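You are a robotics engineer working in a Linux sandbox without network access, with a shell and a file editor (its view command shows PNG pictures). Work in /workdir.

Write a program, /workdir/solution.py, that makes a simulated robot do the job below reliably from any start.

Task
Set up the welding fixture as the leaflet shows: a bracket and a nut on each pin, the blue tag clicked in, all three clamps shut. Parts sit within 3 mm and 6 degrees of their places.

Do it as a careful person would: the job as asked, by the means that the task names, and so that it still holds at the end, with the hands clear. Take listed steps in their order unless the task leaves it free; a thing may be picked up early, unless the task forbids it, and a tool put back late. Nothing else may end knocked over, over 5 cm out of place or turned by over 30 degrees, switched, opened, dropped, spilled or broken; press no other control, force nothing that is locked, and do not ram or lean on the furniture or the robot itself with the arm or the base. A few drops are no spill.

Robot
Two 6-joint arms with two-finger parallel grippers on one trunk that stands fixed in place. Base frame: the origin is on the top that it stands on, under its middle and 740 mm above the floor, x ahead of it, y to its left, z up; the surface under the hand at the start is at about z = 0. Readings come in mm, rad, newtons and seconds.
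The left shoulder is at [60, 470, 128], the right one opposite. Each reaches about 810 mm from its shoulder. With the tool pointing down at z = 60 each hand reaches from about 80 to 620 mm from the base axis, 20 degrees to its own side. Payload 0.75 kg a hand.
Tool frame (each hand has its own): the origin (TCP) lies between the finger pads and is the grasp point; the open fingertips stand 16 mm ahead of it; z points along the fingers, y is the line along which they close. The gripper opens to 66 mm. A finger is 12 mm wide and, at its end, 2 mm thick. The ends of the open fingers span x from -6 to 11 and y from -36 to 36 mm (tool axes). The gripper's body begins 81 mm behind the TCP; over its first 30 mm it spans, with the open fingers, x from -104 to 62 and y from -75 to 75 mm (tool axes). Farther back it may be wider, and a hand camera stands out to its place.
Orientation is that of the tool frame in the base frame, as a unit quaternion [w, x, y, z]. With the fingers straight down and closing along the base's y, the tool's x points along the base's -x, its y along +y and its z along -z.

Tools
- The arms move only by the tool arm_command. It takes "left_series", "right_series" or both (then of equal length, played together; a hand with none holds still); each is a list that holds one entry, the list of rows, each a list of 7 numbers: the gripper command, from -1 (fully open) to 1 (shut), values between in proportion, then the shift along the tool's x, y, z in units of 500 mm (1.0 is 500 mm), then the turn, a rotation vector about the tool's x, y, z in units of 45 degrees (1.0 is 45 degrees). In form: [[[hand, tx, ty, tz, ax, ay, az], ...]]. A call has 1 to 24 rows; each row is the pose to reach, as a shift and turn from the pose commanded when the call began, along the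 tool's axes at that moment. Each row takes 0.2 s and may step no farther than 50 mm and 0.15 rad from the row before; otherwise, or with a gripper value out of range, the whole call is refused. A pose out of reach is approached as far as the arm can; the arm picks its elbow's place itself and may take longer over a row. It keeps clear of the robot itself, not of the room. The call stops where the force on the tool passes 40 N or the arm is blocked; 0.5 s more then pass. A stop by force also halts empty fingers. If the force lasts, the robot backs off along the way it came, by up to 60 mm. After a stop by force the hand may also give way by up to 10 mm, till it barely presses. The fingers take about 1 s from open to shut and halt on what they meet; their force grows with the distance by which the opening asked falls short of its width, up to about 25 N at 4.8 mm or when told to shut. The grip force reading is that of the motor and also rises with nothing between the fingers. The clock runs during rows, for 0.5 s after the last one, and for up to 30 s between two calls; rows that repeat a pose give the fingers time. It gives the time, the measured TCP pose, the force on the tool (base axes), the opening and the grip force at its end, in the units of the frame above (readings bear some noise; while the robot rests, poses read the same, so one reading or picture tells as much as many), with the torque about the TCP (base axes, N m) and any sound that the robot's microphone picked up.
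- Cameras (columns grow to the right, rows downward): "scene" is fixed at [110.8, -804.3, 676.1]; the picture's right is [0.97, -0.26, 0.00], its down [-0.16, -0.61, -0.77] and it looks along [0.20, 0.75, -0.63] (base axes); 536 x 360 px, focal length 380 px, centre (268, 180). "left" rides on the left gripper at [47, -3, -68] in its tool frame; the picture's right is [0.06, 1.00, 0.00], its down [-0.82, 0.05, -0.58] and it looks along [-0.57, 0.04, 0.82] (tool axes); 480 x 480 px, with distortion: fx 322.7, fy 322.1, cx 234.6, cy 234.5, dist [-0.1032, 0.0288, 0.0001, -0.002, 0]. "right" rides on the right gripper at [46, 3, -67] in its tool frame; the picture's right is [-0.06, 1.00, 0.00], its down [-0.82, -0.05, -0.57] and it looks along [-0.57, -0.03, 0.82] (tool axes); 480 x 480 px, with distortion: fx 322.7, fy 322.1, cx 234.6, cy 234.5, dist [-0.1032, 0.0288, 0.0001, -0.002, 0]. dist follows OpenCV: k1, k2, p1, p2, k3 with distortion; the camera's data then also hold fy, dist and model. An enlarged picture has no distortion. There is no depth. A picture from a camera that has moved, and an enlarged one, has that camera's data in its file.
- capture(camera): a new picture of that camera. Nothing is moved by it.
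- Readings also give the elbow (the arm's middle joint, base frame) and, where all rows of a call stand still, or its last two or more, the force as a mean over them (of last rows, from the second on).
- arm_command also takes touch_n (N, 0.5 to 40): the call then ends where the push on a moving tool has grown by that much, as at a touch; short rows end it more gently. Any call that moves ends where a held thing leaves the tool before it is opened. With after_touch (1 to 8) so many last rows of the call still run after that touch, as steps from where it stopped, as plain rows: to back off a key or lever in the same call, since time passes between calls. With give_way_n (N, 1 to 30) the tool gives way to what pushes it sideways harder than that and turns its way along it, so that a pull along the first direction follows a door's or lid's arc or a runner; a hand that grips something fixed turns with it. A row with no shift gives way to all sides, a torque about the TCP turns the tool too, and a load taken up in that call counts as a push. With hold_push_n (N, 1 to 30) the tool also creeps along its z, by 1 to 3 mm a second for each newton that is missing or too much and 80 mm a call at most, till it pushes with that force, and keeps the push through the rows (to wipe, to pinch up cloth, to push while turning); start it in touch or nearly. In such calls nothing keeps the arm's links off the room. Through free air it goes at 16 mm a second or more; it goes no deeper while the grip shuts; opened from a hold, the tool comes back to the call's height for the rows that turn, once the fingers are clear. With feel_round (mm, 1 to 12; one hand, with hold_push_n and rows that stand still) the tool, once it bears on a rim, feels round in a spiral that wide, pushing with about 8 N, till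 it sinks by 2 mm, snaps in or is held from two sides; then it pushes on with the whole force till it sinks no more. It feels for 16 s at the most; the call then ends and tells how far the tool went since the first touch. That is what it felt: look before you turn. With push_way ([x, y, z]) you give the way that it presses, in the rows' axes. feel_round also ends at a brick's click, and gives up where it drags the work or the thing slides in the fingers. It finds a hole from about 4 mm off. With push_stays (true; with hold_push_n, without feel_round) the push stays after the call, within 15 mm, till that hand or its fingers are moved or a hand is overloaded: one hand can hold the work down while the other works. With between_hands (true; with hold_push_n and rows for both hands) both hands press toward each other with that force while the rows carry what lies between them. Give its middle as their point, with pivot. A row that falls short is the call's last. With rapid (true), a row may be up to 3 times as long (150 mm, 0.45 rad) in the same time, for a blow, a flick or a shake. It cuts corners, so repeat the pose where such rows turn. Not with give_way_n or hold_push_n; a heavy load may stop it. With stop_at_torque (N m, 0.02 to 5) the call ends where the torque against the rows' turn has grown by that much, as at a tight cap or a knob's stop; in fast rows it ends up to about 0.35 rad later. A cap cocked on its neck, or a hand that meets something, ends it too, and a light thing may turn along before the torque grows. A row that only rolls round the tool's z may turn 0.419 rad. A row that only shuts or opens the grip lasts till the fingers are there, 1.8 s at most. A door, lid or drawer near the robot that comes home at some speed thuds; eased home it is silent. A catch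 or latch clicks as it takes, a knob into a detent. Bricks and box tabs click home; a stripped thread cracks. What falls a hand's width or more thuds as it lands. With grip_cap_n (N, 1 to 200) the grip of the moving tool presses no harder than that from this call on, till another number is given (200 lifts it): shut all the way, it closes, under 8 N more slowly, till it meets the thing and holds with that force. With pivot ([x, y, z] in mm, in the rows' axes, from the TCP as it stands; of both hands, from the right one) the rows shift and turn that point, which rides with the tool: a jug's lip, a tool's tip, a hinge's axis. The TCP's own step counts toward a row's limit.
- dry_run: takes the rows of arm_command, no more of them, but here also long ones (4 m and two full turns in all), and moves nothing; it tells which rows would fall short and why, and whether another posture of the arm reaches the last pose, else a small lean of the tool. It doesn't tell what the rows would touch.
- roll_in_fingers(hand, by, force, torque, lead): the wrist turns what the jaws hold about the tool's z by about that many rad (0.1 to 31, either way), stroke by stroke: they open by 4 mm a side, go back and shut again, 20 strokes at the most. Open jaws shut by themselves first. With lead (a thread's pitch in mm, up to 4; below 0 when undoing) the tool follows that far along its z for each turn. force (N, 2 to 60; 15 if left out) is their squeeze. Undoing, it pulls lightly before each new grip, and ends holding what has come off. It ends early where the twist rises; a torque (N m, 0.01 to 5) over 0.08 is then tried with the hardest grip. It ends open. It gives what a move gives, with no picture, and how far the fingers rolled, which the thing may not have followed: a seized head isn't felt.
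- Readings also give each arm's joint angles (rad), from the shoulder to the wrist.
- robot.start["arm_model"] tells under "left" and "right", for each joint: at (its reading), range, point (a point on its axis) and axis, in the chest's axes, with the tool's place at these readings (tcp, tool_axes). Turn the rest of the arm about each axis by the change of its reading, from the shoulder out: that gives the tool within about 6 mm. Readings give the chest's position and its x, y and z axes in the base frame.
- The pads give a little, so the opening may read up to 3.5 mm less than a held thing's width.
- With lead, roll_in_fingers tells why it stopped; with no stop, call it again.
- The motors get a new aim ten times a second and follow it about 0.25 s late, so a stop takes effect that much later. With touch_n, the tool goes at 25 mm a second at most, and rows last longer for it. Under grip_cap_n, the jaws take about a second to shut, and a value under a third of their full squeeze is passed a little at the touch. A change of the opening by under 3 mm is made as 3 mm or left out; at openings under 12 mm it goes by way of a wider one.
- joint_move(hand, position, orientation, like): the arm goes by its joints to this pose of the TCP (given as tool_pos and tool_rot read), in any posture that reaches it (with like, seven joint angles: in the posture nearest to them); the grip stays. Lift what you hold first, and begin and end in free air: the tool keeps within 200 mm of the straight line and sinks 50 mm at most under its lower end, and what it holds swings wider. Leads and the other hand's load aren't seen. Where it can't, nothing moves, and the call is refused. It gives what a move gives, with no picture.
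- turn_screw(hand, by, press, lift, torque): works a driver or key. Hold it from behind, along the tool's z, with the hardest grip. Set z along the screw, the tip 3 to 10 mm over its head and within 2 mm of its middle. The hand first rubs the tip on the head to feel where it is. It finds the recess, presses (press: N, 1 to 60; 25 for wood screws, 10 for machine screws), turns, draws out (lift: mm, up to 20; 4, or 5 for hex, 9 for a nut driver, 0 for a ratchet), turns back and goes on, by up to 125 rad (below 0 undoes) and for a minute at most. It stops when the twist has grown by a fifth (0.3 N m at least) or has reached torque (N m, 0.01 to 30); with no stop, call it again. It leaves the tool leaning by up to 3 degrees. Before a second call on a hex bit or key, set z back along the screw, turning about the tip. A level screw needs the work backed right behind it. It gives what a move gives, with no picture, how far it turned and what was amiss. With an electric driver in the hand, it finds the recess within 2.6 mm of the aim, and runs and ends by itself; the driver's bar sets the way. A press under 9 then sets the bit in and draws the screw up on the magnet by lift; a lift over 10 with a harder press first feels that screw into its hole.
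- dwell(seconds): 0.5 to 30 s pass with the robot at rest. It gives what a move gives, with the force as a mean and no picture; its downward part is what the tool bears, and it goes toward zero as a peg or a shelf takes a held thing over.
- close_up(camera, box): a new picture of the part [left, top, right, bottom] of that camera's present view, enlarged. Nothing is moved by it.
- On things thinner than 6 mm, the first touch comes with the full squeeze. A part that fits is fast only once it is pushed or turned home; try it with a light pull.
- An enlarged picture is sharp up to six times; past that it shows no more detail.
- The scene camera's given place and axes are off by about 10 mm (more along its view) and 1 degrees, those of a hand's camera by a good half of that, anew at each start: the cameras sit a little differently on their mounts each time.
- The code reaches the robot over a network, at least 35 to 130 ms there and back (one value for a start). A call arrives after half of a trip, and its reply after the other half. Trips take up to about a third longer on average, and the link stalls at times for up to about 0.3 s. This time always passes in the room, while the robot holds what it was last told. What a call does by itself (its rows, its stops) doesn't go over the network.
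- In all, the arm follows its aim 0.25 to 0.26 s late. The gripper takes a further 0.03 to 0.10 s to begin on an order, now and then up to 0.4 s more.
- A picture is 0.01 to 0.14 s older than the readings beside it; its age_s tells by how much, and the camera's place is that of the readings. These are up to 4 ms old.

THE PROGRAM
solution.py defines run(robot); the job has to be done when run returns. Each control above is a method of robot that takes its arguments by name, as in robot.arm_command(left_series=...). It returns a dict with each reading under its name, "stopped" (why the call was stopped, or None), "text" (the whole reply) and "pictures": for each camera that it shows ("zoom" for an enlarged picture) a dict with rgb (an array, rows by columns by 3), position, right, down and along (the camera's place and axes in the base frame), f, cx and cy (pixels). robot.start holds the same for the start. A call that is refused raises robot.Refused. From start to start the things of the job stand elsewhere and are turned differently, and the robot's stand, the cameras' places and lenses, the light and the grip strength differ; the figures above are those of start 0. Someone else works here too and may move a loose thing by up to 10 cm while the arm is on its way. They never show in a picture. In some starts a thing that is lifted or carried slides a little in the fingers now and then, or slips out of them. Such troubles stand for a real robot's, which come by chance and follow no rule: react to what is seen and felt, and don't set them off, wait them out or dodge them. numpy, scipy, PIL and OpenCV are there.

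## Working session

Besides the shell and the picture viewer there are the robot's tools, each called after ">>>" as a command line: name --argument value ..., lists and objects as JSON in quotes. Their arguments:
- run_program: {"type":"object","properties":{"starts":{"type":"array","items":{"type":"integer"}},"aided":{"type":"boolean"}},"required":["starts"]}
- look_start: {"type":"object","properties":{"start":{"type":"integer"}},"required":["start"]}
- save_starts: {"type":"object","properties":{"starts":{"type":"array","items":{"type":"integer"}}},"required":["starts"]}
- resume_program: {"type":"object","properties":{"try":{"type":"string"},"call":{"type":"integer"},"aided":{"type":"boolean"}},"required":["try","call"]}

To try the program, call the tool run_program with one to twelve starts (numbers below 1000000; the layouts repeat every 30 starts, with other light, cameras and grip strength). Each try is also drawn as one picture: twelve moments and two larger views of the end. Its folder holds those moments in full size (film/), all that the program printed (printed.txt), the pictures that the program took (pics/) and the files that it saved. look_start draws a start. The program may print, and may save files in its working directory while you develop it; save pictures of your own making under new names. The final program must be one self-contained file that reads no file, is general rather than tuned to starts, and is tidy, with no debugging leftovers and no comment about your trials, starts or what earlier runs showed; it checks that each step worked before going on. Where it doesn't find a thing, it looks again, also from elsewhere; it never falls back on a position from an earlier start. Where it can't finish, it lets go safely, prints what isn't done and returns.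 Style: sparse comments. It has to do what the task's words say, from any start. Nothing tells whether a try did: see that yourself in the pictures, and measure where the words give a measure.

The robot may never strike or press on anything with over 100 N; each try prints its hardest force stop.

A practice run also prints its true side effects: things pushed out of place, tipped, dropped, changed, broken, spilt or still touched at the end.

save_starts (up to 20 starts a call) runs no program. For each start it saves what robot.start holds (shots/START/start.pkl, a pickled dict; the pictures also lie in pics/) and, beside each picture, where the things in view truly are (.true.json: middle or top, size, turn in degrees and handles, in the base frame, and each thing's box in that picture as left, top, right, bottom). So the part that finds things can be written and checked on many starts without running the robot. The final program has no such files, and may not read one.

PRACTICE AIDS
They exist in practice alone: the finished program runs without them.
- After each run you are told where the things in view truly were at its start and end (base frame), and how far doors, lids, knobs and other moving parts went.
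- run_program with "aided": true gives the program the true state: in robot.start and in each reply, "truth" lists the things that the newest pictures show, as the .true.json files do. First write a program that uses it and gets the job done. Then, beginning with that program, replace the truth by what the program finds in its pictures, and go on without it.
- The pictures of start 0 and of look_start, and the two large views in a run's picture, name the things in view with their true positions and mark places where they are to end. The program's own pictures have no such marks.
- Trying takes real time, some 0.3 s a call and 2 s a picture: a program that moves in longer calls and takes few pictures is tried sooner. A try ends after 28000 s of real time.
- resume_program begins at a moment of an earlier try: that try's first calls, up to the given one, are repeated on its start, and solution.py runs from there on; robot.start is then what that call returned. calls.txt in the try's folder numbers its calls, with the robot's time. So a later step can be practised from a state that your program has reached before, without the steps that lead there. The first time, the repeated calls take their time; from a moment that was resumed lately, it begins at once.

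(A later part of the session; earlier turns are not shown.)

```bash
cd /workdir; cat src/d_arm.py src/e_cell.py
```

```text
# ---------------------------------------------------------------- one arm

WIDEST = 66.0
# The soft joints trail their command: by sag and friction per N m of load, and by friction without load.
SAG = np.array([0, 3.0, 1.9, 0, 0, 0]) / 1000
LOAD_FRICTION = np.array([0, 2.0, 1.1, 0, 0, 0]) / 1000
FRICTION = np.array([2.0, 2.5, 2.5, 2.5, 3.5, 3.0]) / 1000
# Calibration: joint offsets, the camera's seat on its mount, the shoulder's place.
CALIBRATION_SPREAD = np.array([0.1, 0.02, 0.02, 0.04, 0.04, 0.04, 6, 6, 6, 0.01, 0.01, 0.01, 30, 30, 3])


class Arm:
    """Joint values are the motors' readings; poses are true ones, through the calibration."""

    def __init__(self, robot, side):
        self.robot, self.side = robot, side
        self.sign = 1 if side == "left" else -1
        self.joint_signs = np.array([-1, 1, 1, -1, 1, -1]) if side == "left" else np.ones(6)
        self.shoulder = shift(60, 470 * self.sign, 128)
        self.heard = []
        self.note(robot.start)
        self.lens = robot.start["pictures"][side]
        self.given_mount = inv(self.shoulder @ forward(self.q)) @ camera_pose(self.lens)
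        self.base_frame, self.sightings = np.eye(4), []
        self.set_calibration(np.zeros(15))
        self.opening, self.aim = WIDEST, self.q
        self.lean, self.bias = np.zeros(6), np.zeros(6)
        self.command = self.shoulder @ forward(self.q)
        self.load = None
        self.synced = False

    def note(self, reply):
        self.reply, self.width = reply, reply[self.side + "_gripper_width"]
        self.force = np.array(reply.get(self.side + "_mean force", reply[self.side + "_wrist_force"]))
        self.heard += [line for line in reply["text"].splitlines() if line.startswith("heard")]
        q = np.delete(reply[self.side + "_joint angles"], 2) * self.joint_signs
        pose = forward(q)
        pose[:3, 3] = reply[self.side + "_tool_pos"] - self.shoulder[:3, 3]
        finer = inverse(pose)
        self.q = finer if finer is not None and abs(finer - q).max() < 0.01 else q

    def set_calibration(self, values):
        self.calibration, self.offsets = values, values[:6]
        self.mount = from_vector(values[6:12]) @ self.given_mount
        self.root = shift(*values[12:]) @ self.base_frame @ self.shoulder

    def calibrate(self):
        """Fits the calibration to all sightings of the plate; returns how many agree with it."""
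        def misses(values):
            self.set_calibration(values)
            return np.array([weight @ to_vector(camera @ inv(self.tool_at(q) @ self.mount))
                             for q, camera, weight in self.sightings])

        values = self.calibration
        for turn in range(8):
            miss = misses(values)
            slopes = np.stack([(misses(values + step) - miss) / 1e-4 for step in np.eye(15) * 1e-4], -1)
            squares = (miss ** 2).sum(1)
            weights = 1 / (1 + squares / max(15, 2 * np.median(squares))) ** 2 if turn > 2 else np.ones(len(miss))
            normal = np.einsum("nij,n,nik->jk", slopes, weights, slopes) + np.diag(CALIBRATION_SPREAD ** -2)
            values = values - np.linalg.solve(
                normal, np.einsum("nij,n,ni->j", slopes, weights, miss) + values / CALIBRATION_SPREAD ** 2)
        return int(((misses(values) ** 2).sum(1) < 40).sum())

    def sight_plate(self, view, fit):
        scatter = np.linalg.inv(fit.information + 1e-6 * np.eye(6)) * 0.3 + np.diag([0.25] * 3 + [0.001] * 3) ** 2
        self.sightings.append((view.q, inv(fit.pose) @ view.camera, np.linalg.cholesky(np.linalg.inv(scatter)).T))

    def tool_at(self, q):
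        return self.root @ forward(q + self.offsets)

    @property
    def tool(self):
        return self.tool_at(self.q)

    def solve(self, pose, slack=0.0):
        q = inverse(inv(self.root) @ pose)
        if q is None:
            return None
        q -= self.offsets
        return q if ((q > LOWEST - slack) & (q < HIGHEST + slack / 3)).all() else None

    def look(self, points=None, margin=0.0):
        """A picture, enlarged to the points and a margin round them if they are given."""
        if points is not None:
            local = apply(inv(self.tool @ self.mount), points)
            depth, lens = np.maximum(local[:, 2:], 20), self.lens
            flat = np.clip(np.r_[(local[:, :2] - margin) / depth, (local[:, :2] + margin) / depth], -0.9, 0.9)
            flat *= 1 + lens["dist"][0] * (flat ** 2).sum(1, keepdims=True)
            size = len(lens["rgb"])
            pixels = np.clip(flat * lens["f"] + (lens["cx"], lens["cy"]), 0, size)
            side = max(size // 5, int(np.ptp(pixels, axis=0).max()))
            if side < 0.8 * size:
                left, top = np.clip((pixels.min(0) + pixels.max(0) - side) / 2, 0, size - side).astype(int).tolist()
                reply = self.robot.close_up(camera=self.side, box=[left, top, left + side, top + side])
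                return View(reply["pictures"]["zoom"], self)
        return View(self.robot.capture(camera=self.side)["pictures"][self.side], self)

    def sync(self):
        """Makes the commanded pose known again after a stop; the hand must be in free air."""
        if not self.synced:
            x, y, z, w = Rotation.from_matrix(self.command[:3, :3]).as_quat()
            self.note(self.robot.joint_move(hand=self.side, position=self.command[:3, 3].tolist(),
                                            orientation=[w, x, y, z], like=self.reply[self.side + "_joint angles"]))
            self.synced = True

    def commands(self, path):
        for q in path:
            self.lean = np.clip(self.lean + (q - self.aim) / 0.002, -1, 1)
            self.aim = q
            load = weight_torques(q)
            yield self.shoulder @ forward(q + self.bias - SAG * load + self.lean * (FRICTION + LOAD_FRICTION * abs(load)))

    def send(self, poses, **options):
        """Plays commanded poses as rows; returns why the arm stopped, if it did."""
        steps, last = [], self.command
        for pose in poses:
            move = to_vector(inv(last) @ pose)
            count = max(1, math.ceil(max(norm(move[:3]) / 48, norm(move[3:]) / 0.145)))
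            steps += [last @ from_vector(move * (i + 1) / count) for i in range(count)]
            last = pose
        while steps:
            chunk, steps = steps[:24], steps[24:]
            rows = [[1 - 2 * self.opening / WIDEST,
                     *(to_vector(inv(self.command) @ pose) / np.repeat([500, math.pi / 4], 3)).tolist()] for pose in chunk]
            self.note(self.robot.arm_command(**{self.side + "_series": [rows]}, **options))
            self.command = chunk[-1]
            if self.reply["stopped"]:
                self.command, self.aim, self.synced = self.shoulder @ forward(self.q), self.q, False
                return self.reply["stopped"]
        return None

    def follow(self, path, hold=2, **options):
        return self.send(list(self.commands(list(path) + [path[-1]] * hold)), **options)

    def line(self, goals, step):
        """Joint values along straight lines from the present aim through the goals."""
        path = []
        for start, goal in zip([self.tool_at(self.aim), *goals], goals):
            move = to_vector(inv(start) @ goal)
            count = max(1, math.ceil(max(norm(move[:3]) / step, norm(move[3:]) / 0.06)))
            path += [self.solve(start @ from_vector(move * (i + 1) / count), slack=0.12) for i in range(count)]
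        if any(q is None for q in path):
            raise Failed("a pose is out of reach")
        return path

    def slide(self, *goals, step=8.0, hold=2):
        stop = self.follow(self.line(goals, step), hold)
        if stop:
            raise Failed(stop)

    def learn(self, gain=1.0):
        """Takes what the arm falls short of its aim into the next commands."""
        self.bias = np.clip(self.bias + gain * (self.aim - self.q), -0.03, 0.03)

    def land(self, near, goal, tolerance):
        """Comes to the goal from a pose near it, again while it ends too far off; tells whether it got there."""
        for attempt in range(4):
            if attempt:
                self.learn(0.6)
            self.slide(near, *[near] * bool(attempt), goal, step=5, hold=3)
            miss = norm(self.tool[:3, 3] - goal[:3, 3])
            if miss < tolerance or miss > 7:
                break
        return miss < 2 * tolerance

    def grip(self, opening):
        self.opening = float(np.clip(opening, 0, WIDEST))
        self.send([self.command] * 2)

    def body(self, q, opening):
        """Points on the hand and the forearm, and the room that each needs."""
        frames = links(q + self.offsets)
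        hand = np.concatenate([BODY_CLOUD] + [cloud + (0, side * opening / 2, 0) for side, cloud in FINGER_CLOUDS.items()])
        forearm = apply(self.root @ frames[1], np.outer(np.linspace(0, FOREARM, 11), (1, 0, 0)))
        return (np.r_[apply(self.tool_at(q), hand), forearm],
                np.r_[np.clip((8 - hand[:, 2]) / 20, 0, 4), np.full(len(forearm), 40)])

    def gaps(self, q, opening, things):
        """Spare room between the arm and the table, its own upper arm and each thing."""
        points, needed = self.body(q, opening)
        elbow = apply(self.root @ links(q + self.offsets)[0], ELBOW) - self.root[:3, 3]
        hand = points[:-11] - self.root[:3, 3]
        own = norm(hand - np.clip(hand @ elbow / UPPER_ARM ** 2, 0, 1)[:, None] * elbow).min() - 55
        return np.array([(points[:, 2] - needed).min(), own] + [thing.gap(points, needed) for thing in things])


# ---------------------------------------------------------------- the work cell

def reach_cost(q):
    """Grows as the arm nears its full stretch or a joint's end."""
    return (np.clip(1 - np.minimum(q - LOWEST, HIGHEST - q) / 0.3, 0, 1) ** 2).sum()


class Cell:
    """Both arms, what stands around them, and the ways between."""

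    def __init__(self, robot):
        self.arms = [Arm(robot, "right"), Arm(robot, "left")]
        self.fixed, self.loose, self.levers = [], [], []
        self.plate = Thing(PLATE, np.eye(4))
        self.active = None
        self.chance = np.random.default_rng(0)

    def things(self, *without):
        held = [arm.load.part for arm in self.arms if arm.load]
        return [thing for thing in self.fixed + self.loose if thing not in without and thing not in held]

    def room(self, arm, q, things):
        least = arm.gaps(q, max(arm.opening, arm.width), things).min()
        if arm.load:
            points = apply(arm.tool_at(q) @ arm.load.seat, arm.load.part.kind.cloud)
            least = min([least, points[:, 2].min()] + [thing.gap(points) for thing in things])
        return least

    def sweep(self, arm, corners):
        """Joint values, one for each row, along straight legs in joint space."""
        dense = np.concatenate([np.linspace(a, b, 13)[1:] for a, b in zip(corners, corners[1:])])
        dense = np.r_[[corners[0]], dense]
        poses = [forward(q) for q in dense]
        moves = np.array([to_vector(inv(a) @ b) for a, b in zip(poses, poses[1:])])
        stride = 22 if arm.load else 32
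        along = np.r_[0, np.cumsum(np.maximum(norm(moves[:, :3]) / stride, norm(moves[:, 3:]) / 0.125) + 1e-6)]
        steps = np.full(math.ceil(along[-1]) + 2, 1.0)
        steps[[0, -2, -1]] = 0.5, 0.6, 0.3
        at = np.cumsum(steps) / steps.sum() * along[-1]
        return np.array([np.interp(at, along, column) for column in dense.T]).T

    def route(self, arm, goal):
        """A free way to the goal: straight if it can be, else up and over, else by a detour."""
        things, start = self.things() + [Thing(CLUTTER, np.eye(4))], arm.aim
        ends = [(arm.tool_at(q)[:3, 3], self.room(arm, q, things)) for q in (start, goal)]

        def free(corners, wanted):
            path = self.sweep(arm, corners)
            path = np.r_[path, (path + np.r_[corners[:1], path[:-1]]) / 2]
            for q in self.chance.permutation(path):
                at = arm.tool_at(q)[:3, 3]
                if self.room(arm, q, things) < min([wanted] + [room - 2 + norm(at - end) / 8 for end, room in ends]):
                    return False
            return True

        def raised(q, height):
            pose = arm.tool_at(q)
            pose[2, 3] = max(pose[2, 3], height)
            toward = arm.root[:2, 3] - pose[:2, 3]
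            found = (arm.solve(shift(*toward / norm(toward) * back) @ pose) for back in range(0, 200, 20))
            return next((q for q in found if q is not None), q)

        for height in (0, 110, 140, 180, 220, 260):
            corners = [start, raised(start, height), raised(goal, height), goal]
            if free(corners, 18):
                return self.sweep(arm, corners)
        return self.sweep(arm, self.detour(start, goal, free))

    def detour(self, start, goal, free):
        """Grows trees of free joint values from both ends until they meet."""
        trees, weights = [[[start]], [[goal]]], np.array([1, 1, 0.7, 0.5, 0.5, 0.25])
        for turn in range(1200):
            own, other, wanted = trees[turn % 2], trees[1 - turn % 2], 15 if turn < 400 else 8
            aim = own[self.chance.integers(len(own))][-1] + self.chance.normal(size=6) * self.chance.uniform(0.02, 0.3) / weights
            aim = np.clip(aim, LOWEST, HIGHEST)
            branch = min(own, key=lambda branch: norm((branch[-1] - aim) * weights))
            if free([branch[-1], aim], wanted):
                own.append(branch + [aim])
                nearest = min(other, key=lambda branch: norm((branch[-1] - aim) * weights))
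                if free([aim, nearest[-1]], wanted):
                    corners = (own[-1] + nearest[::-1])[::-1 if turn % 2 else 1]
                    for i in range(len(corners) - 2, 0, -1):
                        if free([corners[i - 1], corners[i + 1]], wanted):
                            del corners[i]
                    return corners
        raise Failed("no free way")

    def travel(self, arm, goal):
        if self.active not in (None, arm):
            self.park(self.active)
        self.active = arm
        path = self.route(arm, goal)
        arm.bias *= 0.5
        stop = arm.follow(path)
        if stop:
            raise Failed(stop)
        arm.sync()

    def park(self, arm):
        self.travel(arm, inverse(shift(210, -20 * arm.sign, 150) @ pointing_down()))
        self.active = None

    def viewpoint(self, arm, point, distance, turn, roll=0.0):
        """Joint values from which the camera has the point a little above the middle of its picture."""
        pose = turn @ rx(roll)
        pose[:3, 3] = point - apply(pose, arm.mount[:3, 3] + distance * np.array([-0.42, 0, 0.91]))
        return arm.solve(pose)

    def look_at(self, arm, point, distance, side=None, without=()):
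        """Takes a picture of the point from as steep a free place as the arm reaches, if wanted from one side."""
        things, options = self.things(*without), []
        for yaw, pitch in itertools.product(np.arange(24) * math.pi / 12, (-0.45, -0.3, -0.15, 0, 0.15, 0.3)):
            q = self.viewpoint(arm, point, distance, pointing_down(yaw, pitch))
            if q is not None:
                cost = 4 * (pitch + 0.45) ** 2 + reach_cost(q) + 0.1 * abs(q - arm.aim).max()
                if side is not None:
                    cost = 4 * pitch ** 2 + reach_cost(q) - math.cos(yaw - side)
                options.append((cost, q))
        for _, q in sorted(options, key=lambda option: option[0]):
            eye = (arm.tool_at(q) @ arm.mount)[:3, 3]
            if (self.room(arm, q, self.things() + [Thing(MAST_ZONE, self.mast.pose)]) >= 15
                    and not any(thing.hides([point], eye)[0] for thing in things)):
                self.travel(arm, q)
                return arm.look()
        return None

    def find_fixture(self):
        """Finds the plate, and by looking at it calibrates both arms."""
        for arm in self.arms[::-1]:
            arm.sync()
            self.park(arm)
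        for pitch in (-0.1, 0.2):
            views = []
            for arm in self.arms:
                for x, y, yaw in ((250, 200, 0.5), (240, 130, 1.1)):
                    self.travel(arm, arm.solve(shift(x, y * arm.sign, 300) @ pointing_down(-yaw * arm.sign, pitch)))
                    views.append(arm.look())
            self.set_base(inv(find_plate(views)))
            if all(self.calibrate(arm) for arm in self.arms[::-1]):
                return
            for arm in self.arms:
                arm.base_frame, arm.sightings, self.fixed = np.eye(4), [], []
                arm.set_calibration(np.zeros(15))
        raise Failed("the fixture was not found")

    def set_base(self, base):
        self.levers = [Thing(LEVER, shift(PIVOT_X, y, PIVOT_Z)) for y in STATIONS]
        self.leaflet = Thing(LEAFLET, shift(PIVOT_X + 115))
        self.mast, self.feet = Thing(MAST, base), []
        for arm in self.arms:
            arm.base_frame = base
            arm.set_calibration(arm.calibration)
            self.feet.append(Thing(ARM_FOOT, shift(*arm.root[:2, 3])))
        self.fixed = ([self.plate, self.leaflet, self.mast] + self.feet + self.levers
                      + [Thing(CLAMP_FOOT, shift(PIVOT_X, y)) for y in STATIONS])

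    def calibrate(self, arm):
        agreed, seen_from = 0, []
        for _ in range(24):
            options = []
            for _ in range(2000):
                x, y, distance, yaw, pitch, roll = self.chance.uniform(
                    (-30, -100, 170, -math.pi, -0.45, -0.25), (50, 100, 330, math.pi, 0.4, 0.25))
                if agreed < 2:
                    x, y, distance, pitch = 20, y / 3, distance / 4 + 260, pitch / 2
                q = self.viewpoint(arm, np.array([x, y, TOP]), distance, pointing_down(yaw, pitch), roll)
                if q is not None and arm.tool_at(q)[2, 3] > (200 if agreed < 2 else 120) and reach_cost(q) < 0.5:
                    options.append(q)
                if len(options) == 25:
                    break
            options.sort(key=lambda q: -min([norm((q - p) * (2, 2, 1.5, 1.5, 1.5, 0.6)) for p in seen_from] or [0]))
            q = next((q for q in options if self.room(arm, q, self.things()) >= ROOMY
                      and self.room(arm, q, [Thing(t.shape, shift(z=30) @ t.pose) for t in self.fixed]) >= ROOMY), None)
            if q is None:
                continue
            seen_from.append(q)
            self.travel(arm, q)
            view, others = arm.look(), self.things(self.plate)
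            pose = view.scan(PLATE, np.eye(4), others, *((48, 0.12) if agreed < 3 else (16, 0.04)))
            fit = view.fit(PLATE, pose, others, [40] * 3 + [0.2] * 3, reach=8)
            if fit.count > 80 and fit.share > 0.7:
                arm.sight_plate(view, fit)
                agreed = arm.calibrate()
            if agreed >= 11:
                break
        self.feet[self.arms.index(arm)].pose = shift(*arm.root[:2, 3])
        self.mast.pose = shift(*np.mean([foot.pose[:2, 3] for foot in self.feet], 0))
        return agreed >= 7
```

```bash
cd /workdir; cat src/f_search.py src/g_plan.py
```

```text
# ---------------------------------------------------------------- finding the parts

COUNTS = {"tag": 1, "electrode": 3, "block": 3, "bracket": 3, "holder": 1}


class Bench(Cell):
    """The cell with the loose parts on its table."""

    def parts(self, name):
        return [thing for thing in self.loose if thing.kind.name == name]

    def missing(self):
        return [KINDS[name] for name, count in COUNTS.items() if len(self.parts(name)) < count]

    def view_of(self, point, distance, side=None, without=()):
        for arm in sorted(self.arms, key=lambda arm: norm(arm.root[:2, 3] - point[:2]) - 100 * (arm is self.active)):
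            view = self.look_at(arm, np.array(point, float), distance, side, without)
            if view:
                return view
        return None

    def survey(self):
        views = [self.look_at(arm, np.array([230, 140 * arm.sign, 30.0]), 340, without=[self.leaflet])
                 or self.look_at(arm, np.array([150, 200 * arm.sign, 80.0]), 300, without=[self.leaflet])
                 for arm in sorted(self.arms, key=lambda arm: arm is not self.active)]
        views = [view for view in views if view]
        self.leaflet.pose = find_leaflet(views, self.things(self.leaflet))
        self.search(views=views)
        self.stock(self.parts("holder")[0])

    def notice(self, view):
        """Takes in the missing things that the view shows; returns the places of doubtful ones."""
        doubtful = []
        for score, kind, pose in sorted(view.detect(self.missing(), self.things()), key=lambda entry: -entry[0]):
            thing = Thing(kind.shape, pose, kind)
            fit = view.locate(thing, self.things(), 8) if score > 0.55 else Fit(pose)
            centre = apply(fit.pose, kind.shape.centre)
            if any(other.gap([centre]) < 5 for other in self.things()) or kind not in self.missing():
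                continue
            if fit.share > 0.45 and score + fit.share > 1.25:
                thing.pose = fit.pose
                self.loose.append(thing)
            elif score > 0.45 or kind.colour in ("blue", "copper"):
                doubtful.append(centre)
        return doubtful

    def search(self, near=None, views=()):
        """Looks at the least known part of the table, again and again, until nothing is missing."""
        grid = np.array(list(itertools.product(range(-420, 520, 30), range(-780, 781, 30), [1.0])))
        span = np.min([norm(grid[:, :2] - arm.root[:2, 3]) for arm in self.arms], 0)
        grid = grid[(span > 115) & (span < 640) & (grid[:, 0] > self.mast.pose[0, 3] - 80)]
        grid = grid[[all(thing.gap([point]) > 0 for thing in self.fixed) for point in grid]]
        between = norm(grid[:, None] - grid)
        likely = np.exp(-(norm((grid - self.mast.pose[:3, 3] - (280, 0, 0)) / (330, 560, 1)) ** 4))
        wanted = likely if near is None else 0.02 * likely + np.exp(-(norm(grid - near) / 120) ** 2)
        doubts, views = np.ones(len(grid)), list(views)
        for turn in range(45):
            if not self.missing():
                return
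            if not views:
                hand = self.active.tool[:3, 3] if self.active else np.zeros(3)
                gain = (between < 150) @ wanted / (1 + norm(grid - hand) / 700)
                weights = wanted * (between[gain.argmax()] < 150)
                target = weights @ grid / weights.sum() + (0, 0, TOP + 2)
                wanted *= 1 - 0.7 * np.exp(-(norm(grid - target) / 110) ** 2)
                side = self.chance.uniform(-math.pi, math.pi) if turn > 12 else None
                views = [self.view_of(target, 330 if turn % 4 < 3 else 270, side)]
            view = views.pop()
            if view is None:
                continue
            doubtful = self.notice(view)
            seen = view.in_sight(grid, self.things()) & (norm(grid - view.eye) < 1.45 * view.eye[2])
            u, v = view.project(np.eye(4), grid[seen]).astype(int).T
            strange = np.uint8((view.colours["any"] | view.colours["blue"]) & view.open_table(self.things()))
            strange = cv2.dilate(cv2.erode(strange, np.ones((7, 7))), np.ones((45, 45)))
            wanted[seen] *= np.where(strange[v, u], 0.6, 0.02)
            wanted[[any(thing.gap([point]) < 8 for thing in self.loose) for point in grid]] = 0
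            for point in doubtful:
                nearest = norm(grid - point).argmin()
                wanted[nearest] += 12 * doubts[nearest] * likely[nearest]
                doubts[between[nearest] < 70] *= 0.1
        raise Failed("not found: " + ", ".join(kind.name for kind in self.missing()))

    def stock(self, holder):
        """Finds which row of the holder has the pins and which the nuts."""
        for side in (None, math.pi / 2, -math.pi / 2, 0):
            view = self.view_of(holder.pose[:3, 3] + (0, 0, 30), 230, side)
            if view is None:
                continue
            holder.pose = view.locate(holder, self.things(holder), 8).pose
            guesses = []
            for turn in (0, math.pi):
                stock = [Thing(kind.shape, holder.pose @ rz(turn) @ shift(x, y, z) @ rz(math.pi / 2), kind)
                         for kind, x, z in ((KINDS["pin"], 18, 4), (KINDS["nut"], -18, HOLDER_TOP)) for y in HOLDER_ROW]
                guesses.append((np.mean([view.locate(part, self.things(), 2).share for part in stock]), stock))
            (worse, _), (better, stock) = sorted(guesses, key=lambda guess: guess[0])
            print("stock", round(worse, 2), round(better, 2))
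            if better > worse + 0.15:
                for part in stock:
                    part.depth = HOLDER_TOP + 6 - part.pose[2, 3]
                holder.stock = stock
                self.loose += stock
                return
        raise Failed("the pins and nuts were not found")


# ---------------------------------------------------------------- choosing arm and grasp

UP = np.array([0, 0, 1.0])
RELAY_COST = 1.2


class Berth:
    """A part's pose, the grasp on it, and the way out from there: up by rise, then on along way, length in all."""

    def __init__(self, arm, pose, grasp, rise, way, length, cost):
        self.arm, self.pose, self.grasp = arm, pose, grasp
        self.rise, self.way, self.length, self.cost = rise, way, length, cost

    def tool(self, out=0.0, aside=(0, 0)):
        return shift(*aside, min(out, self.rise)) @ shift(*self.way * max(0, out - self.rise)) @ self.pose @ self.grasp

    @property
    def reached(self):
        """Where the held part is, counted from its pose."""
        return (self.arm.tool @ inv(self.grasp) - self.pose)[:3, 3]

    def leave(self):
        self.arm.slide(self.tool(self.rise), self.tool(self.length), hold=1)


class Site:
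    """Where a part is taken or left, and the ways to hold it there."""

    def __init__(self, bench, part, pose, depth, opening):
        self.part, self.pose, self.opening = part, pose, opening
        self.things = [thing for thing in bench.things(part)
                       if norm(apply(thing.pose, thing.shape.centre) - pose[:3, 3]) < thing.shape.radius + 520]
        self.rise = depth + 7 if depth else 3
        self.reached, self.checked = {}, {}

    def reachable(self, arm, grasp):
        key = (arm.side, grasp.tobytes())
        if key not in self.reached:
            found, off_centre = [], abs(apply(grasp, (3, 0, 9))[0])
            for spin in self.part.kind.spins:
                tool = self.pose @ spin @ grasp
                q = arm.solve(tool) if abs(tool[2, 1]) < 0.1 else None
                if q is not None:
                    lean = math.acos(min(1, -tool[2, 2]))
                    cost = 2 * lean ** 2 + reach_cost(q) + 0.03 * abs(q[3]) + 0.01 * abs(q[5]) + off_centre / 100
                    found.append((cost, self.pose @ spin))
            self.reached[key] = sorted(found, key=lambda entry: entry[0])
        return self.reached[key]

    def berth(self, arm, grasp):
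        key = (arm.side, grasp.tobytes())
        if key not in self.checked:
            best = None
            for cost, pose in self.reachable(arm, grasp):
                back = -(pose @ grasp)[:3, 2]
                for extra, way in enumerate([UP, back, back + (-0.5, 0, 0), back * (3, 3, 1)]):
                    if best and cost + 0.04 * extra >= best.cost:
                        break
                    berth = Berth(arm, pose, grasp, self.rise, way / norm(way), 0, cost + 0.04 * extra)
                    berth.cost += self.clear(berth)
                    if berth.cost < (best.cost if best else math.inf):
                        best = berth
                    if berth.length < self.rise:
                        break
            self.checked[key] = best
        return self.checked[key]

    def clear(self, berth):
        """Follows the way out until the hand is well clear, which sets its length; returns what its tightness costs."""
        arm, tightness = berth.arm, 0.0
        for out in [*np.linspace(0, self.rise, 2 + int(self.rise / 12)), *np.arange(self.rise + 11, 125, 11)]:
            q = arm.solve(berth.tool(out))
            if q is None:
                break
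            room = arm.gaps(q, self.opening, self.things)[1:].min()
            if out > self.rise:
                points = apply(berth.tool(out) @ inv(berth.grasp), self.part.kind.cloud)
                room = min([room] + [thing.gap(points) + 3 for thing in self.things])
            if room < 0.5:
                break
            berth.length, tightness = out, max(tightness, 0.6 * max(0, 1 - room / 6) ** 2)
            if out >= max(45, self.rise + 15) and room > 13:
                return tightness + reach_cost(q) / 2
        return math.inf


def best_transfer(arms, start, end, limit=math.inf):
    """The cheapest pair of berths with one arm and one grasp, and its cost."""
    options = []
    for arm, grasp in itertools.product(arms, start.part.kind.grasps):
        if start.reachable(arm, grasp) and end.reachable(arm, grasp):
            options.append((start.reachable(arm, grasp)[0][0] + end.reachable(arm, grasp)[0][0], arm, grasp))
    best = (limit, None, None)
    for least, arm, grasp in sorted(options, key=lambda option: option[0]):
        if least < best[0] and end.berth(arm, grasp) and start.berth(arm, grasp):
            berths = start.berth(arm, grasp), end.berth(arm, grasp)
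            best = min(best, (berths[0].cost + berths[1].cost, *berths), key=lambda option: option[0])
    return best
```

```bash
cd /workdir; cat src/h_job.py; cat dev/h.py dev/build.py dev/q3.py solution.py
```

```text
# ---------------------------------------------------------------- the job

class Place:
    """Where a part belongs, how deep it goes in there, and the place whose part centres it."""

    def __init__(self, name, pose, depth, on=None):
        self.kind, self.nominal, self.depth, self.on = KINDS[name], pose, depth, on
        self.part = None

    @property
    def pose(self):
        pose = self.nominal.copy()
        if self.on and self.on.part:
            pose[:2, 3] = self.on.part.pose[:2, 3]
        return pose


class Lost(Failed):
    def __init__(self, part):
        super().__init__(f"the {part.kind.name} is not where it was")
        self.part = part


class Load:
    def __init__(self, part, seat):
        self.part, self.seat = part, seat


def fixture_places():
    tag = Place("tag", shift(*TAG_PLACE, TAG_FLOOR), TOP - TAG_FLOOR)
    electrodes = [Place("electrode", shift(0, y, POCKET_FLOOR), TOP - POCKET_FLOOR) for y in STATIONS]
    pins = [Place("pin", under.nominal, 30, under) for under in electrodes]
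    blocks = [Place("block", shift(SLOT_X, y, SLOT_FLOOR) @ rz(math.pi / 2), TOP - SLOT_FLOOR) for y in STATIONS]
    brackets = [Place("bracket", pin.nominal @ shift(z=30) @ rz(math.pi), 23, pin) for pin in pins]
    nuts = [Place("nut", pin.nominal @ shift(z=32), 21, pin) for pin in pins]
    return [tag] + electrodes + pins + blocks + brackets + nuts


class Job(Bench):
    def __init__(self, robot):
        super().__init__(robot)
        self.places = fixture_places()

    def spare(self, name):
        return [part for part in self.parts(name) if all(place.part is not part for place in self.places)]

    def stopovers(self, part):
        """Places where a part can wait for another hand or grasp."""
        kind, found = part.kind, []
        if kind.name == "pin":
            return [place for place in self.places if place.kind is kind and not place.part]
        centre = shift(*-kind.shape.centre[:2])
        turns = [0] if kind.shape.radius < 30 else [math.pi / 2, -math.pi / 2][:2 if kind.name == "bracket" else 1]
        spots = [(-52, y, TOP) for y in range(-125, 126, 25)] + [(-135, y, 0) for y in range(-150, 151, 50)]
        for spot, turn in itertools.product(spots, turns):
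            pose = shift(*spot) @ rz(turn) @ centre
            points = apply(pose, kind.cloud)
            if (all(thing.gap(points) > (4 if thing in self.loose and spot[2] else 12)
                    for thing in self.things(part, self.plate))
                    and (abs(points[:, 1]).max() < 175 and norm(points[:, :2] - TAG_PLACE).min() > 12 if spot[2]
                         else self.plate.gap(points) > 12)):
                found.append(Place(kind.name, pose, 0))
        return found

    def plan(self, part, place):
        """Berths of the part's next move toward its place, and the place where that move ends."""
        def site(at, spare):
            return Site(self, part, at.pose, at.depth, part.kind.width + spare)

        start, end = site(part, 16), site(place, 6)
        cost, pick, put = best_transfer(self.arms, start, end)
        stop = place
        for other in self.stopovers(part) if cost > RELAY_COST else []:
            onward = best_transfer(self.arms, site(other, 16), end, cost - RELAY_COST)
            if onward[1]:
                first = best_transfer(self.arms, start, site(other, 6), cost - RELAY_COST - onward[0])
                if first[1]:
                    cost, pick, put, stop = first[0] + onward[0] + RELAY_COST, first[1], first[2], other
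        if not pick:
            raise Failed(f"no hand can bring the {part.kind.name} to its place")
        return pick, put, stop, cost

    def sight(self, arm, part, reach):
        """Measures where a resting part is, from close by."""
        view, others = arm.look(part.corners, reach + 5), self.things(part)
        fit = view.locate(part, others, reach)
        self.trace("take", view, part, fit)
        if fit.share < 0.5 or view.filled(part.kind, fit.pose, others) < 0.55:
            raise Lost(part)
        part.move(fit.pose)

    def take(self, part, berth):
        arm, kind = berth.arm, part.kind
        arm.opening = min(kind.width + 16, WIDEST)
        part.pose = berth.pose
        self.travel(arm, arm.solve(berth.tool(berth.length)))
        holder = next((holder for holder in self.parts("holder") if part in holder.stock), None)
        if holder:
            self.sight(arm, holder, 10)
        self.sight(arm, part, 3 if holder else 10)
        berth.pose = part.pose
        arm.learn(0.7)
        above = min(kind.shape.high[2] - kind.span[0] + 5, 25)
        arm.slide(berth.tool(max(above, berth.rise)), berth.tool(above))
        self.sight(arm, part, 3)
        berth.pose = part.pose
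        arm.learn(0.7)
        if not arm.land(berth.tool(min(7, above)), berth.tool(), 1.3):
            raise Failed(f"the fingers did not get round the {kind.name}")
        off = to_vector(inv(arm.tool) @ berth.tool())
        arm.grip(0)
        print("  grip", kind.name, off * (1, 1, 1, 57, 57, 57), arm.width)
        if not kind.width - 4.5 < arm.width < kind.width + 2.5:
            raise Failed(f"the {kind.name} is not in the fingers")
        arm.load = Load(part, from_vector(off * (1, 0, 1, 0, 1, 0)) @ inv(berth.grasp))
        if holder:
            holder.stock.remove(part)
        berth.leave()

    def see_load(self, arm, guide=None):
        """Measures how the part sits in the fingers, and where the part is that it goes into."""
        load, others = arm.load, self.things()
        part, kind = load.part, load.part.kind
        part.pose = arm.tool @ load.seat
        view = arm.look(np.r_[part.corners, guide.corners] if guide else part.corners, 6)
        for reach, turn in ((2, 0), (10, 0.4)):
            start = view.scan(kind.shape, part.pose, others, reach, turn, axis=1)
            spread = (reach, 1.5, reach, 0.01, 0.04 + turn, kind.play)
            fit = view.fit(kind.shape, part.pose, others, spread, start=start, about=apply(inv(load.seat), (3, 0, 9)))
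            self.trace("load", view, part, fit)
            if fit.share > 0.55:
                break
        else:
            raise Failed(f"the {kind.name} is not seen in the fingers")
        part.pose, load.seat = fit.pose, inv(view.tool) @ fit.pose
        if guide:
            fit = view.fit(guide.shape, guide.pose, self.things(guide) + [part], (1.5, 1.5, 0.1, 1e-4, 1e-4, 1e-4), 2.5)
            self.trace("under", view, guide, fit)
            if fit.count > 25 and fit.share > 0.6:
                guide.pose = fit.pose

    def put(self, berth, place):
        """Brings the held part over the place, finds the way in, sets it down and lets go."""
        arm, part, depth = berth.arm, berth.arm.load.part, place.depth
        guide = place.on.part if place.on and part.kind.name != "bracket" else None
        self.travel(arm, arm.solve(berth.tool(berth.length)))
        self.see_load(arm)
        site = Site(self, part, berth.pose, depth, part.kind.width + 6)
        berth.grasp = inv(arm.load.seat)
        if site.clear(berth) == math.inf:
            berth = site.berth(arm, berth.grasp)
            if not berth:
                raise Failed(f"the {part.kind.name} has slid too far in the fingers")
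            self.travel(arm, arm.solve(berth.tool(berth.length)))
        arm.learn(0.7)
        for turn in range(5):
            arm.slide(berth.tool(depth + 7))
            if guide or turn:
                self.see_load(arm, guide)
                berth.grasp = inv(arm.load.seat)
                if site.clear(berth) == math.inf:
                    raise Failed(f"the {part.kind.name} has slid too far in the fingers")
            if guide:
                berth.pose = shift(*(guide.pose - berth.pose)[:2, 3]) @ berth.pose
            print("  over", berth.reached)
            if abs(berth.reached[2] - depth - 7) < 5:
                arm.learn(0.5)
            self.trace("over", berth)
            if not depth or self.enter(berth, depth, 0.6 + 0.3 * turn):
                break
        else:
            raise Failed(f"the {part.kind.name} does not go in")
        aside = berth.reached[:2] * bool(depth)
        for push in (4, 8):
            arm.slide(berth.tool(-push, aside), step=4)
            print("  down", berth.reached, arm.force)
            if berth.reached[2] < 1.5:
                break
        if berth.reached[2] > max(3, depth / 2):
            raise Failed(f"the {part.kind.name} does not go down")
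        part.pose, part.depth, arm.load = berth.pose, depth, None
        berth.pose = shift(*aside) @ berth.pose
        arm.grip(part.kind.width + 6)
        berth.leave()
        arm.grip(part.kind.width + 20)
        self.sight(arm, part, 3)

    def enter(self, berth, depth, spread):
        """Taps round the opening, each time where it most likely is; tells whether the part went in."""
        arm, holes = berth.arm, self.chance.normal(size=(300, 2)) * spread
        odds, aim, trim = np.ones(len(holes)), np.zeros(2), np.zeros(2)

        def sinks(by, aside):
            arm.slide(berth.tool(depth - by, aside), step=3.5)
            if berth.reached[2] > depth + 1.5 or depth - by / 2 < berth.reached[2] < depth - 1.5:
                arm.slide(berth.tool(depth - by - 4, aside), step=3.5)
            print("  press", by, aside, berth.reached - (0, 0, depth), arm.force)
            return berth.reached[2] < depth - by * 0.6

        for attempt in range(4):
            if attempt:
                arm.slide(berth.tool(depth + 7, aim + trim), hold=1)
            if sinks(5, aim + trim) and (depth < 15 or sinks(12, berth.reached[:2])):
                return True
            trim += 0.5 * (aim - berth.reached[:2])
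            odds *= np.where(norm(holes - berth.reached[:2]) < 0.6, 0.2, 1)
            aim = holes[((norm(holes[:, None] - holes) < 0.9) @ odds).argmax()]
        return False

    def click_in(self, tag):
        """Presses on the tag's top with the shut fingertips until it snaps."""
        site = Site(self, tag, shift(z=tag.shape.high[2] - tag.kind.span[0]) @ tag.pose, 1, 0)
        berths = [site.berth(arm, grasp) for arm in self.arms for grasp in tag.kind.grasps[:7]]
        berth = min((berth for berth in berths if berth), key=lambda berth: berth.cost + 0.2 * (berth.arm is not self.active))
        arm = berth.arm
        self.travel(arm, arm.solve(berth.tool(berth.length)))
        arm.grip(0)
        arm.learn()
        arm.slide(berth.tool(6))
        arm.learn()
        arm.heard.clear()
        for push in range(4, 50, 3):
            stop = arm.follow(arm.line([berth.tool(-push)], 3))
            print("  press", push, arm.tool[:3, 3] - berth.tool()[:3, 3], arm.force, arm.heard)
            if stop or arm.heard or arm.force[2] > 34:
                break
        arm.slide(berth.tool(berth.length))
        return bool(arm.heard)

    def step(self):
        """Brings the next part to its place, by way of stopovers if need be."""
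        kind = next(place.kind for place in self.places if not place.part)
        pairs = zip(sorted(self.spare(kind.name), key=lambda part: part.pose[1, 3]),
                    (place for place in self.places if place.kind is kind and not place.part))
        part, place = max(pairs, key=lambda pair: apart(pair[0].pose, pair[1].pose))
        for _ in range(3):
            pick, put, stop, cost = self.plan(part, place)
            print("move", kind.name, pick.arm.side, stop is place, round(cost, 2), round(math.degrees(math.acos(-pick.grasp[2, 2]))))
            self.take(part, pick)
            self.put(put, stop)
            if stop is place:
                if kind.name == "tag":
                    self.click_in(part)
                place.part = part
                return

    def trace(self, *args):
        pass
# development harness: logging, replay, overlays
import sys,pickle,glob,time,copy,os
sys.path.insert(0,'/workdir/dev')
import core
from core import *
from mont import mont
np.set_printoptions(precision=2,suppress=True,linewidth=200)
class Log:
    def __init__(s,robot): s.r=robot; s.log=[('start',{},robot.start)]; s.start=robot.start; s.Refused=robot.Refused; s.n=0; s.views=[]
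    def __getattr__(s,n):
        if n.startswith('__'): raise AttributeError(n)
        def f(**k):
            s.n+=1
            r=getattr(s.r,n)(**k); s.log.append((n,k,r)); return r
        return f
    def __reduce__(s): return (type(None),())
    def save(s): pickle.dump(s.log,open('log.pkl','wb'))
class End(BaseException): pass
class Replay:
    class Refused(Exception): pass
    def __init__(s,run):
        s.log=pickle.load(open(rundir(run)+'/log.pkl','rb')); s.start=s.log[0][2]; s.n=0
    def __reduce__(s): return (type(None),())
    def __getattr__(s,n):
        if n.startswith('__'): raise AttributeError(n)
        def f(**k):
            s.n+=1
            if s.n>=len(s.log): raise End()
            if s.log[s.n][0]!=n: print('replay diverged at',s.n,n,s.log[s.n][0]); raise End()
            return s.log[s.n][2]
        return f
def rundir(run): return glob.glob(f'/workdir/runs/{run}')[0] if '_' in run else glob.glob(f'/workdir/runs/{run}*')[0]
def draw(view,items,scale=1,gam=.7,crop=None,others=()):
    im=((view.rgb[...,::-1]/255.)**gam*255).astype(np.uint8);o=np.zeros(2)
    if crop is not None:
        c,h=crop;o=np.clip(np.round(c).astype(int)-h,0,480-2*h);im=im[o[1]:o[1]+2*h,o[0]:o[0]+2*h]
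    im=cv2.resize(im,None,fx=scale,fy=scale,interpolation=cv2.INTER_CUBIC)
    for shape,pose,col in items:
        if not shape.lines: continue
        P,_=view.edges(shape,pose,others)
        for u in view.project(pose,P): cv2.circle(im,tuple(np.round(((u-o+.5)*scale-.5)*4).astype(int).tolist()),3,col,-1,cv2.LINE_AA,2)
    return im
def f2(v): return '['+' '.join(f'{x:.1f}' for x in v)+']'
DEG=np.array([1,1,1,57.3,57.3,57.3])
def refresh(j):
    for p in j.loose: p.kind=KINDS[p.kind.name];p.shape=p.kind.shape
    for p in j.places: p.kind=KINDS[p.kind.name]
    j.plate.shape=PLATE
    for t in j.levers: t.shape=LEVER;t.pose[0,3]=PIVOT_X
    for t in j.fixed[-3:]: t.shape=CLAMP_FOOT;t.pose[0,3]=PIVOT_X
    for t in j.fixed: t.shape.slack=getattr(t.shape,'slack',.25)
    return j
def ck(run,n): return refresh(pickle.load(open(rundir(run)+f'/ck_{n}.pkl','rb')))
class Dev:
    """tracing and checkpoints for a Job"""
    def __init__(s,robot,ckpt=None):
        s.R=Log(robot);s.k=0;s.base=0;s.out=open('trace.txt','w')
        if ckpt:
            s.job=pickle.load(open(glob.glob(f'/workdir/runs/{ckpt[0]}*/ck_{ckpt[1]}.pkl')[0],'rb'));s.base=ckpt[1]
            for a in s.job.arms:
                a.robot=s.R
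                if not hasattr(a,'lens'): a.lens=pickle.load(open('/workdir/shots/6/start.pkl','rb'))['pictures'][a.side]
                if a.load: a.load.part.kind=KINDS[a.load.part.kind.name]
            refresh(s.job)
            if not hasattr(s.job.loose[0],'stock'):
                for t in s.job.fixed+s.job.loose: t.stock=[]
                s.job.parts('holder')[0].stock=s.job.spare('pin')+s.job.spare('nut')
            for p in s.job.loose: p.kind=KINDS[p.kind.name];p.shape=p.kind.shape
            for p in s.job.places: p.kind=KINDS[p.kind.name]
        else: s.job=Job(s.R)
        Job.trace=lambda job,*a: s.trace(*a)
        core.print=s.note
    @property
    def n(s): return s.base+s.R.n
    def note(s,*a):
        print(s.n,*[f2(x) if isinstance(x,np.ndarray) else x for x in a],file=s.out,flush=True)
    def trace(s,tag,view,part=None,fit=None):
        if tag=='over': s.job.berth=view;s.ckpt('over');return
        s.k+=1;d=to_vector(inv(part.pose)@fit.pose)*DEG
        s.note(f'#{s.k}',tag,part.kind.name if part.kind else '',view.arm.side[0],f2(d),fit.count,f'{fit.share:.2f}',f'{view.filled(part.kind,fit.pose,s.job.things(part)):.2f}',f'x{view.focal[0]/322:.1f}')
        im=draw(view,[(part.shape,fit.pose,(0,255,255))],others=s.job.things(part));cv2.putText(im,f'{s.k} {tag}',(4,18),0,.6,(0,255,0),2)
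        cv2.imwrite(f'tr_{s.k:03d}.jpg',im)
        pickle.dump((tag,view.rgb,view.camera,view.tool,view.focal,view.middle,view.width,part.kind and part.kind.name,part.pose,fit.pose),open(f'tr_{s.k:03d}.pkl','wb'))
    def ckpt(s,why=''):
        pickle.dump(s.job,open(f'ck_{s.n}.pkl','wb'));s.note('ckpt',why)
def trmont(run,ks,cols=4,size=400,out='/workdir/v/a.png'):
    mont([cv2.imread(f'{rundir(run)}/tr_{k:03d}.jpg') for k in ks],out,cols,size)
def trview(run,k):
    tag,rgb,cam,tool,focal,middle,width,kind,p0,p1=pickle.load(open(f'{rundir(run)}/tr_{k:03d}.pkl','rb'))
    v=View.__new__(View);v.rgb,v.camera,v.tool,v.focal,v.middle,v.width=rgb,cam,tool,focal,middle,width;v.eye=cam[:3,3];v.size=np.array(rgb.shape[1::-1])
    v.fingers=[Thing(shape,tool@shift(y=side*width/2)) for side,shape in FINGERS.items()]
    return v,kind,p0,p1
import glob,sys
src=''.join(open(f).read() for f in sorted(glob.glob('/workdir/src/[a-z]_*.py')))
open('/workdir/dev/core.py','w').write(src)
if len(sys.argv)>1 and sys.argv[1]=='final': open('/workdir/solution.py','w').write(src)
from h import *
j=ck('021',265)
for t in j.fixed+j.loose: t.stock=[]
for name in('block','bracket','nut'):
  for part in j.spare(name):
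    for place in j.places:
        if place.kind.name==name and not place.part:
            t=time.time()
            try:
                pick,put,stop,cost=j.plan(part,place)
                print(name,f2(part.pose[:3,3]),place.pose[1,3],pick.arm.side,stop is place,round(cost,2),'pitch %.0f'%math.degrees(math.asin(pick.grasp[2,0]*-1)),'off %.0f'%apply(pick.grasp,(3,0,9))[0],f2(pick.way),pick.length,f2(put.way),put.length,'%.1fs'%(time.time()-t))
            except Failed as e: print(name,place.pose[1,3],e,time.time()-t)
import sys; sys.path.insert(0,'/workdir/dev')
from h import *
def run(robot):
    D=Dev(robot,('023',287));j=D.job;R,L=j.arms;Z=[]
    print(R.tool[:3,3],R.force)
    j.active=None
    for pt,d,yaw,pitch in (((112,-92,124),260,-10,.7),):
        for dy,dp in itertools.product((0,-10,10,-20),(0,-.15,.15,-.3,.3)):
            q=j.viewpoint(L,np.array(pt,float),d,pointing_down(math.radians(yaw+dy),pitch+dp))
            if q is not None and j.room(L,q,j.things())>10: print(dy,dp);break
        else: print('none');continue
        j.travel(L,q);v=L.look(np.array(box(100,140,-120,10,80,150),float),3);cv2.imwrite('side.jpg',cv2.resize(v.rgb[...,::-1],None,fx=2,fy=2))
    R.grip(0);print(R.tool[:3,3],R.force)
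    R.grip(32);print(R.tool[:3,3],R.force)
    R.grip(32);print(R.tool[:3,3],R.force)
```

View /workdir/start0/pics/000_scene.png

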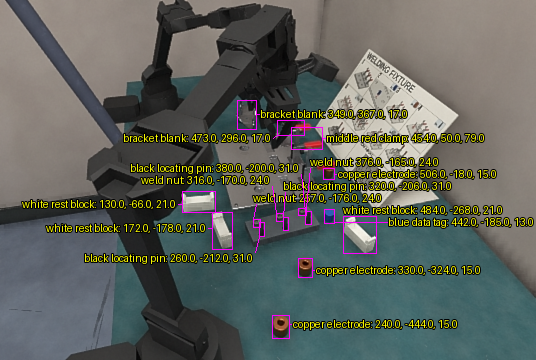

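```bash
cd /workdir; cat v/layouts.txt | head -80; ls v runs shots | head -150
```

```text
== 0 L [287.9, 35.3, 241.1] R [275.8, -222.8, 305.3] cam [ 110.8 -804.3  676.1] 379.9
    black locating [(260, -212, -85), (320, -206, -85), (380, -200, -85)]
    blue data tag [(442, -185, 43)]
    bracket blank [(349, 367, -105), (473, 296, 103)]
    copper electro [(330, -324, 168), (506, -18, -39), (240, -444, -102)]
    middle red cla [(454, 50, 0)]
    white rest blo [(130, -66, 174), (172, -178, -83), (484, -268, 106)]
== 1 L [396.8, 470.7, 291.6] R [363.6, -380.0, 296.1] cam [ -66.2  475.8 1037.6] 369.0
    black locating [(324, -368, -106), (382, -385, -106), (439, -401, -106)]
    blue data tag [(524, -309, -138)]
    bracket blank [(242, 133, -8), (224, 264, 152), (433, 204, 70)]
    copper electro [(376, -459, 162), (121, -268, -176), (219, -482, 7)]
    white rest blo [(507, -566, 132), (118, -331, 146), (523, -446, 86)]
== 2 L [395.8, 469.9, 204.2] R [261.6, -327.0, 363.0] cam [-243.2  479.1  867.6] 404.5
    black locating [(249, -272, -114), (304, -296, -114), (359, -320, -114)]
    blue data tag [(342, -404, -59)]
    bracket blank [(174, 325, -101), (276, 279, -94), (522, 298, 160)]
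    copper electro [(153, -367, -147), (266, -391, 103), (437, -257, 67)]
    white rest blo [(542, -411, 10), (295, -495, 36), (153, -229, -30)]
== 3 L [396.2, 470.5, 238.9] R [321.1, -267.6, 243.7] cam [-170.7  665.   813.3] 409.7
    black locating [(236, -151, -95), (296, -156, -95), (356, -161, -95)]
    blue data tag [(169, 17, 168)]
    bracket blank [(131, 185, -86), (280, 382, -78), (410, 427, 69)]
    copper electro [(293, -446, -43), (77, -199, -126), (146, -167, -171)]
    white rest blo [(255, -299, -41), (512, -191, 151), (189, -289, 89)]
== 4 L [396.8, 470.2, 295.2] R [379.2, -416.7, 299.7] cam [-223.4  596.8  754.3] 439.8
    black locating [(243, -284, -79), (302, -272, -79), (361, -261, -79)]
    blue data tag [(315, -494, -30)]
    bracket blank [(205, 322, 107), (362, 307, -80), (506, 347, -136)]
    copper electro [(426, -249, 136), (440, -382, -118), (297, -387, -120)]
    white rest blo [(118, -176, -34), (495, -267, 81), (184, -360, -155)]
== 5 L [396.4, 470.1, 204.7] R [395.7, -470.4, 205.1] cam [ -50.  -546.3  982.2] 413.4
    black locating [(288, -268, -102), (346, -280, -102), (405, -292, -102)]
    bracket blank [(102, 247, -72), (273, 303, 64), (525, 294, -3)]
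    copper electro [(386, -501, 102), (144, -44, -9), (196, -200, 66)]
    white rest blo [(271, -512, 20), (105, -332, 81), (173, -283, -111)]
== 6 L [348.0, 67.4, 240.6] R [339.4, -244.5, 243.2] cam [ -22.8 -167.7 1133.5] 458.6
    black locating [(248, -209, -98), (307, -217, -98)]
    blue data tag [(407, -150, 83)]
    bracket blank [(185, 345, 12), (388, 481, -135), (444, 205, 84)]
    copper electro [(417, -314, -112), (277, -473, -159), (324, -351, 28)]
    middle red cla [(404, 50, 0)]
    white rest blo [(517, -199, -20), (47, -173, -82), (405, -220, 117)]
== 7 L [288.9, 30.5, 240.6] R [302.5, -184.2, 243.6] cam [-331.   603.  1153.2] 494.5
    black locating [(245, -148, -90), (305, -148, -90), (365, -148, -90)]
    blue data tag [(401, -362, 37)]
    bracket blank [(325, 385, -117), (136, 214, -83), (475, 419, -84)]
    copper electro [(401, -255, -88), (168, -32, -150), (556, -162, 3)]
    white rest blo [(171, -195, -62), (207, -321, -71), (452, -174, -81)]
== 8 L [396.1, 469.4, 273.4] R [298.9, -409.3, 277.2] cam [-489.  -831.4  885. ] 494.5
    black locating [(209, -343, -98), (269, -351, -98), (328, -360, -98)]
    blue data tag [(123, -312, 32)]
    bracket blank [(225, 308, -176), (390, 141, 21), (107, 1, 101)]
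    copper electro [(396, -497, 94), (104, -222, -36), (128, -150, 177)]
    white rest blo [(269, -447, -147), (566, -338, 15), (434, -348, 36)]
== 9 L [287.2, 44.3, 265.9] R [303.2, -183.7, 243.4] cam [  30.9  240.  1095.8] 326.6
    black locating [(287, -145, -91), (347, -146, -91), (407, -147, -91)]
    bracket blank [(57, 264, -111), (316, 402, -73), (554, 337, -15)]
    copper electro [(126, 28, 87), (403, -214, -153), (237, -352, -84)]
    white rest blo [(71, -122, 52), (490, -264, -16), (313, -279, 76)]
== 10 L [346.3, 76.3, 240.8] R [320.1, -269.6, 295.6] cam [ -86.3 -376.6 1467.8] 494.5
    black locating [(249, -243, -103), (307, -256, -103), (366, -269, -103)]
    blue data tag [(497, 45, 21)]
    bracket blank [(167, 311, -107), (289, 296, -98), (491, 349, 135)]
    copper electro [(87, -75, -171), (524, -201, 155), (372, -377, -92)]
    white rest blo [(95, -250, 11), (359, -511, 49), (555, -304, 108)]
== 11 L [288.6, 29.3, 241.2] R [318.7, -271.7, 272.5] cam [-264.5  730.8  859. ] 487.7
    black locating [(245, -148, -90), (305, -148, -90), (365, -148, -90)]
    blue data tag [(186, -173, 109)]
    bracket blank [(62, 256, -152), (319, 371, -84), (483, 513, -90)]
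    copper electro [(425, -364, -54), (243, -303, 108), (496, -124, 17)]
    white rest blo [(353, -353, -50), (288, -221, 102), (469, -268, -8)]
== 12 L [349.6, 61.4, 240.7] R [307.1, -284.7, 317.3] cam [-249.7 -463.5  956.8] 400.0
    black locating [(283, -245, -88), (343, -243, -88), (403, -242, -88)]
    blue data tag [(157, 16, -68)]
    bracket blank [(60, 276, 157), (208, 363, -94), (360, 406, 71)]
    copper electro [(93, -170, -56), (133, -69, -134), (257, -308, 33)]
    white rest blo [(461, -148, -17), (141, -294, 23), (613, -322, 11)]
== 13 L [288.2, 35.9, 279.2] R [356.2, -219.2, 243.1] cam [-280.2 -488.2  816.5] 461.9
    black locating [(251, -143, -88), (311, -140, -88), (371, -138, -88)]
runs:
003_start1
004_start27
005_start27
006_start27
007_start14
007_start21
007_start23
007_start27
007_start28
007_start6
008_start27
009_start27
010_start27
011_start27
012_start0
012_start23
012_start27
013_start27
013_start6
014_start6
015_start6
016_start6
017_start6
018_start6
019_start6
020_start6
021_start6
022_start6
023_start6
024_start6
025_start6

shots:
0
1
10
11
12
13
14
15
16
17
18
19
2
20
21
22
23
24
25
26
27
28
29
3
4
5
6
7
8
9

v:
a.png
b.png
layouts.txt
m_left0.png
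m_left1.png
m_right0.png
m_right1.png
m_scene0.png
m_scene1.png
m_scene2.png
```

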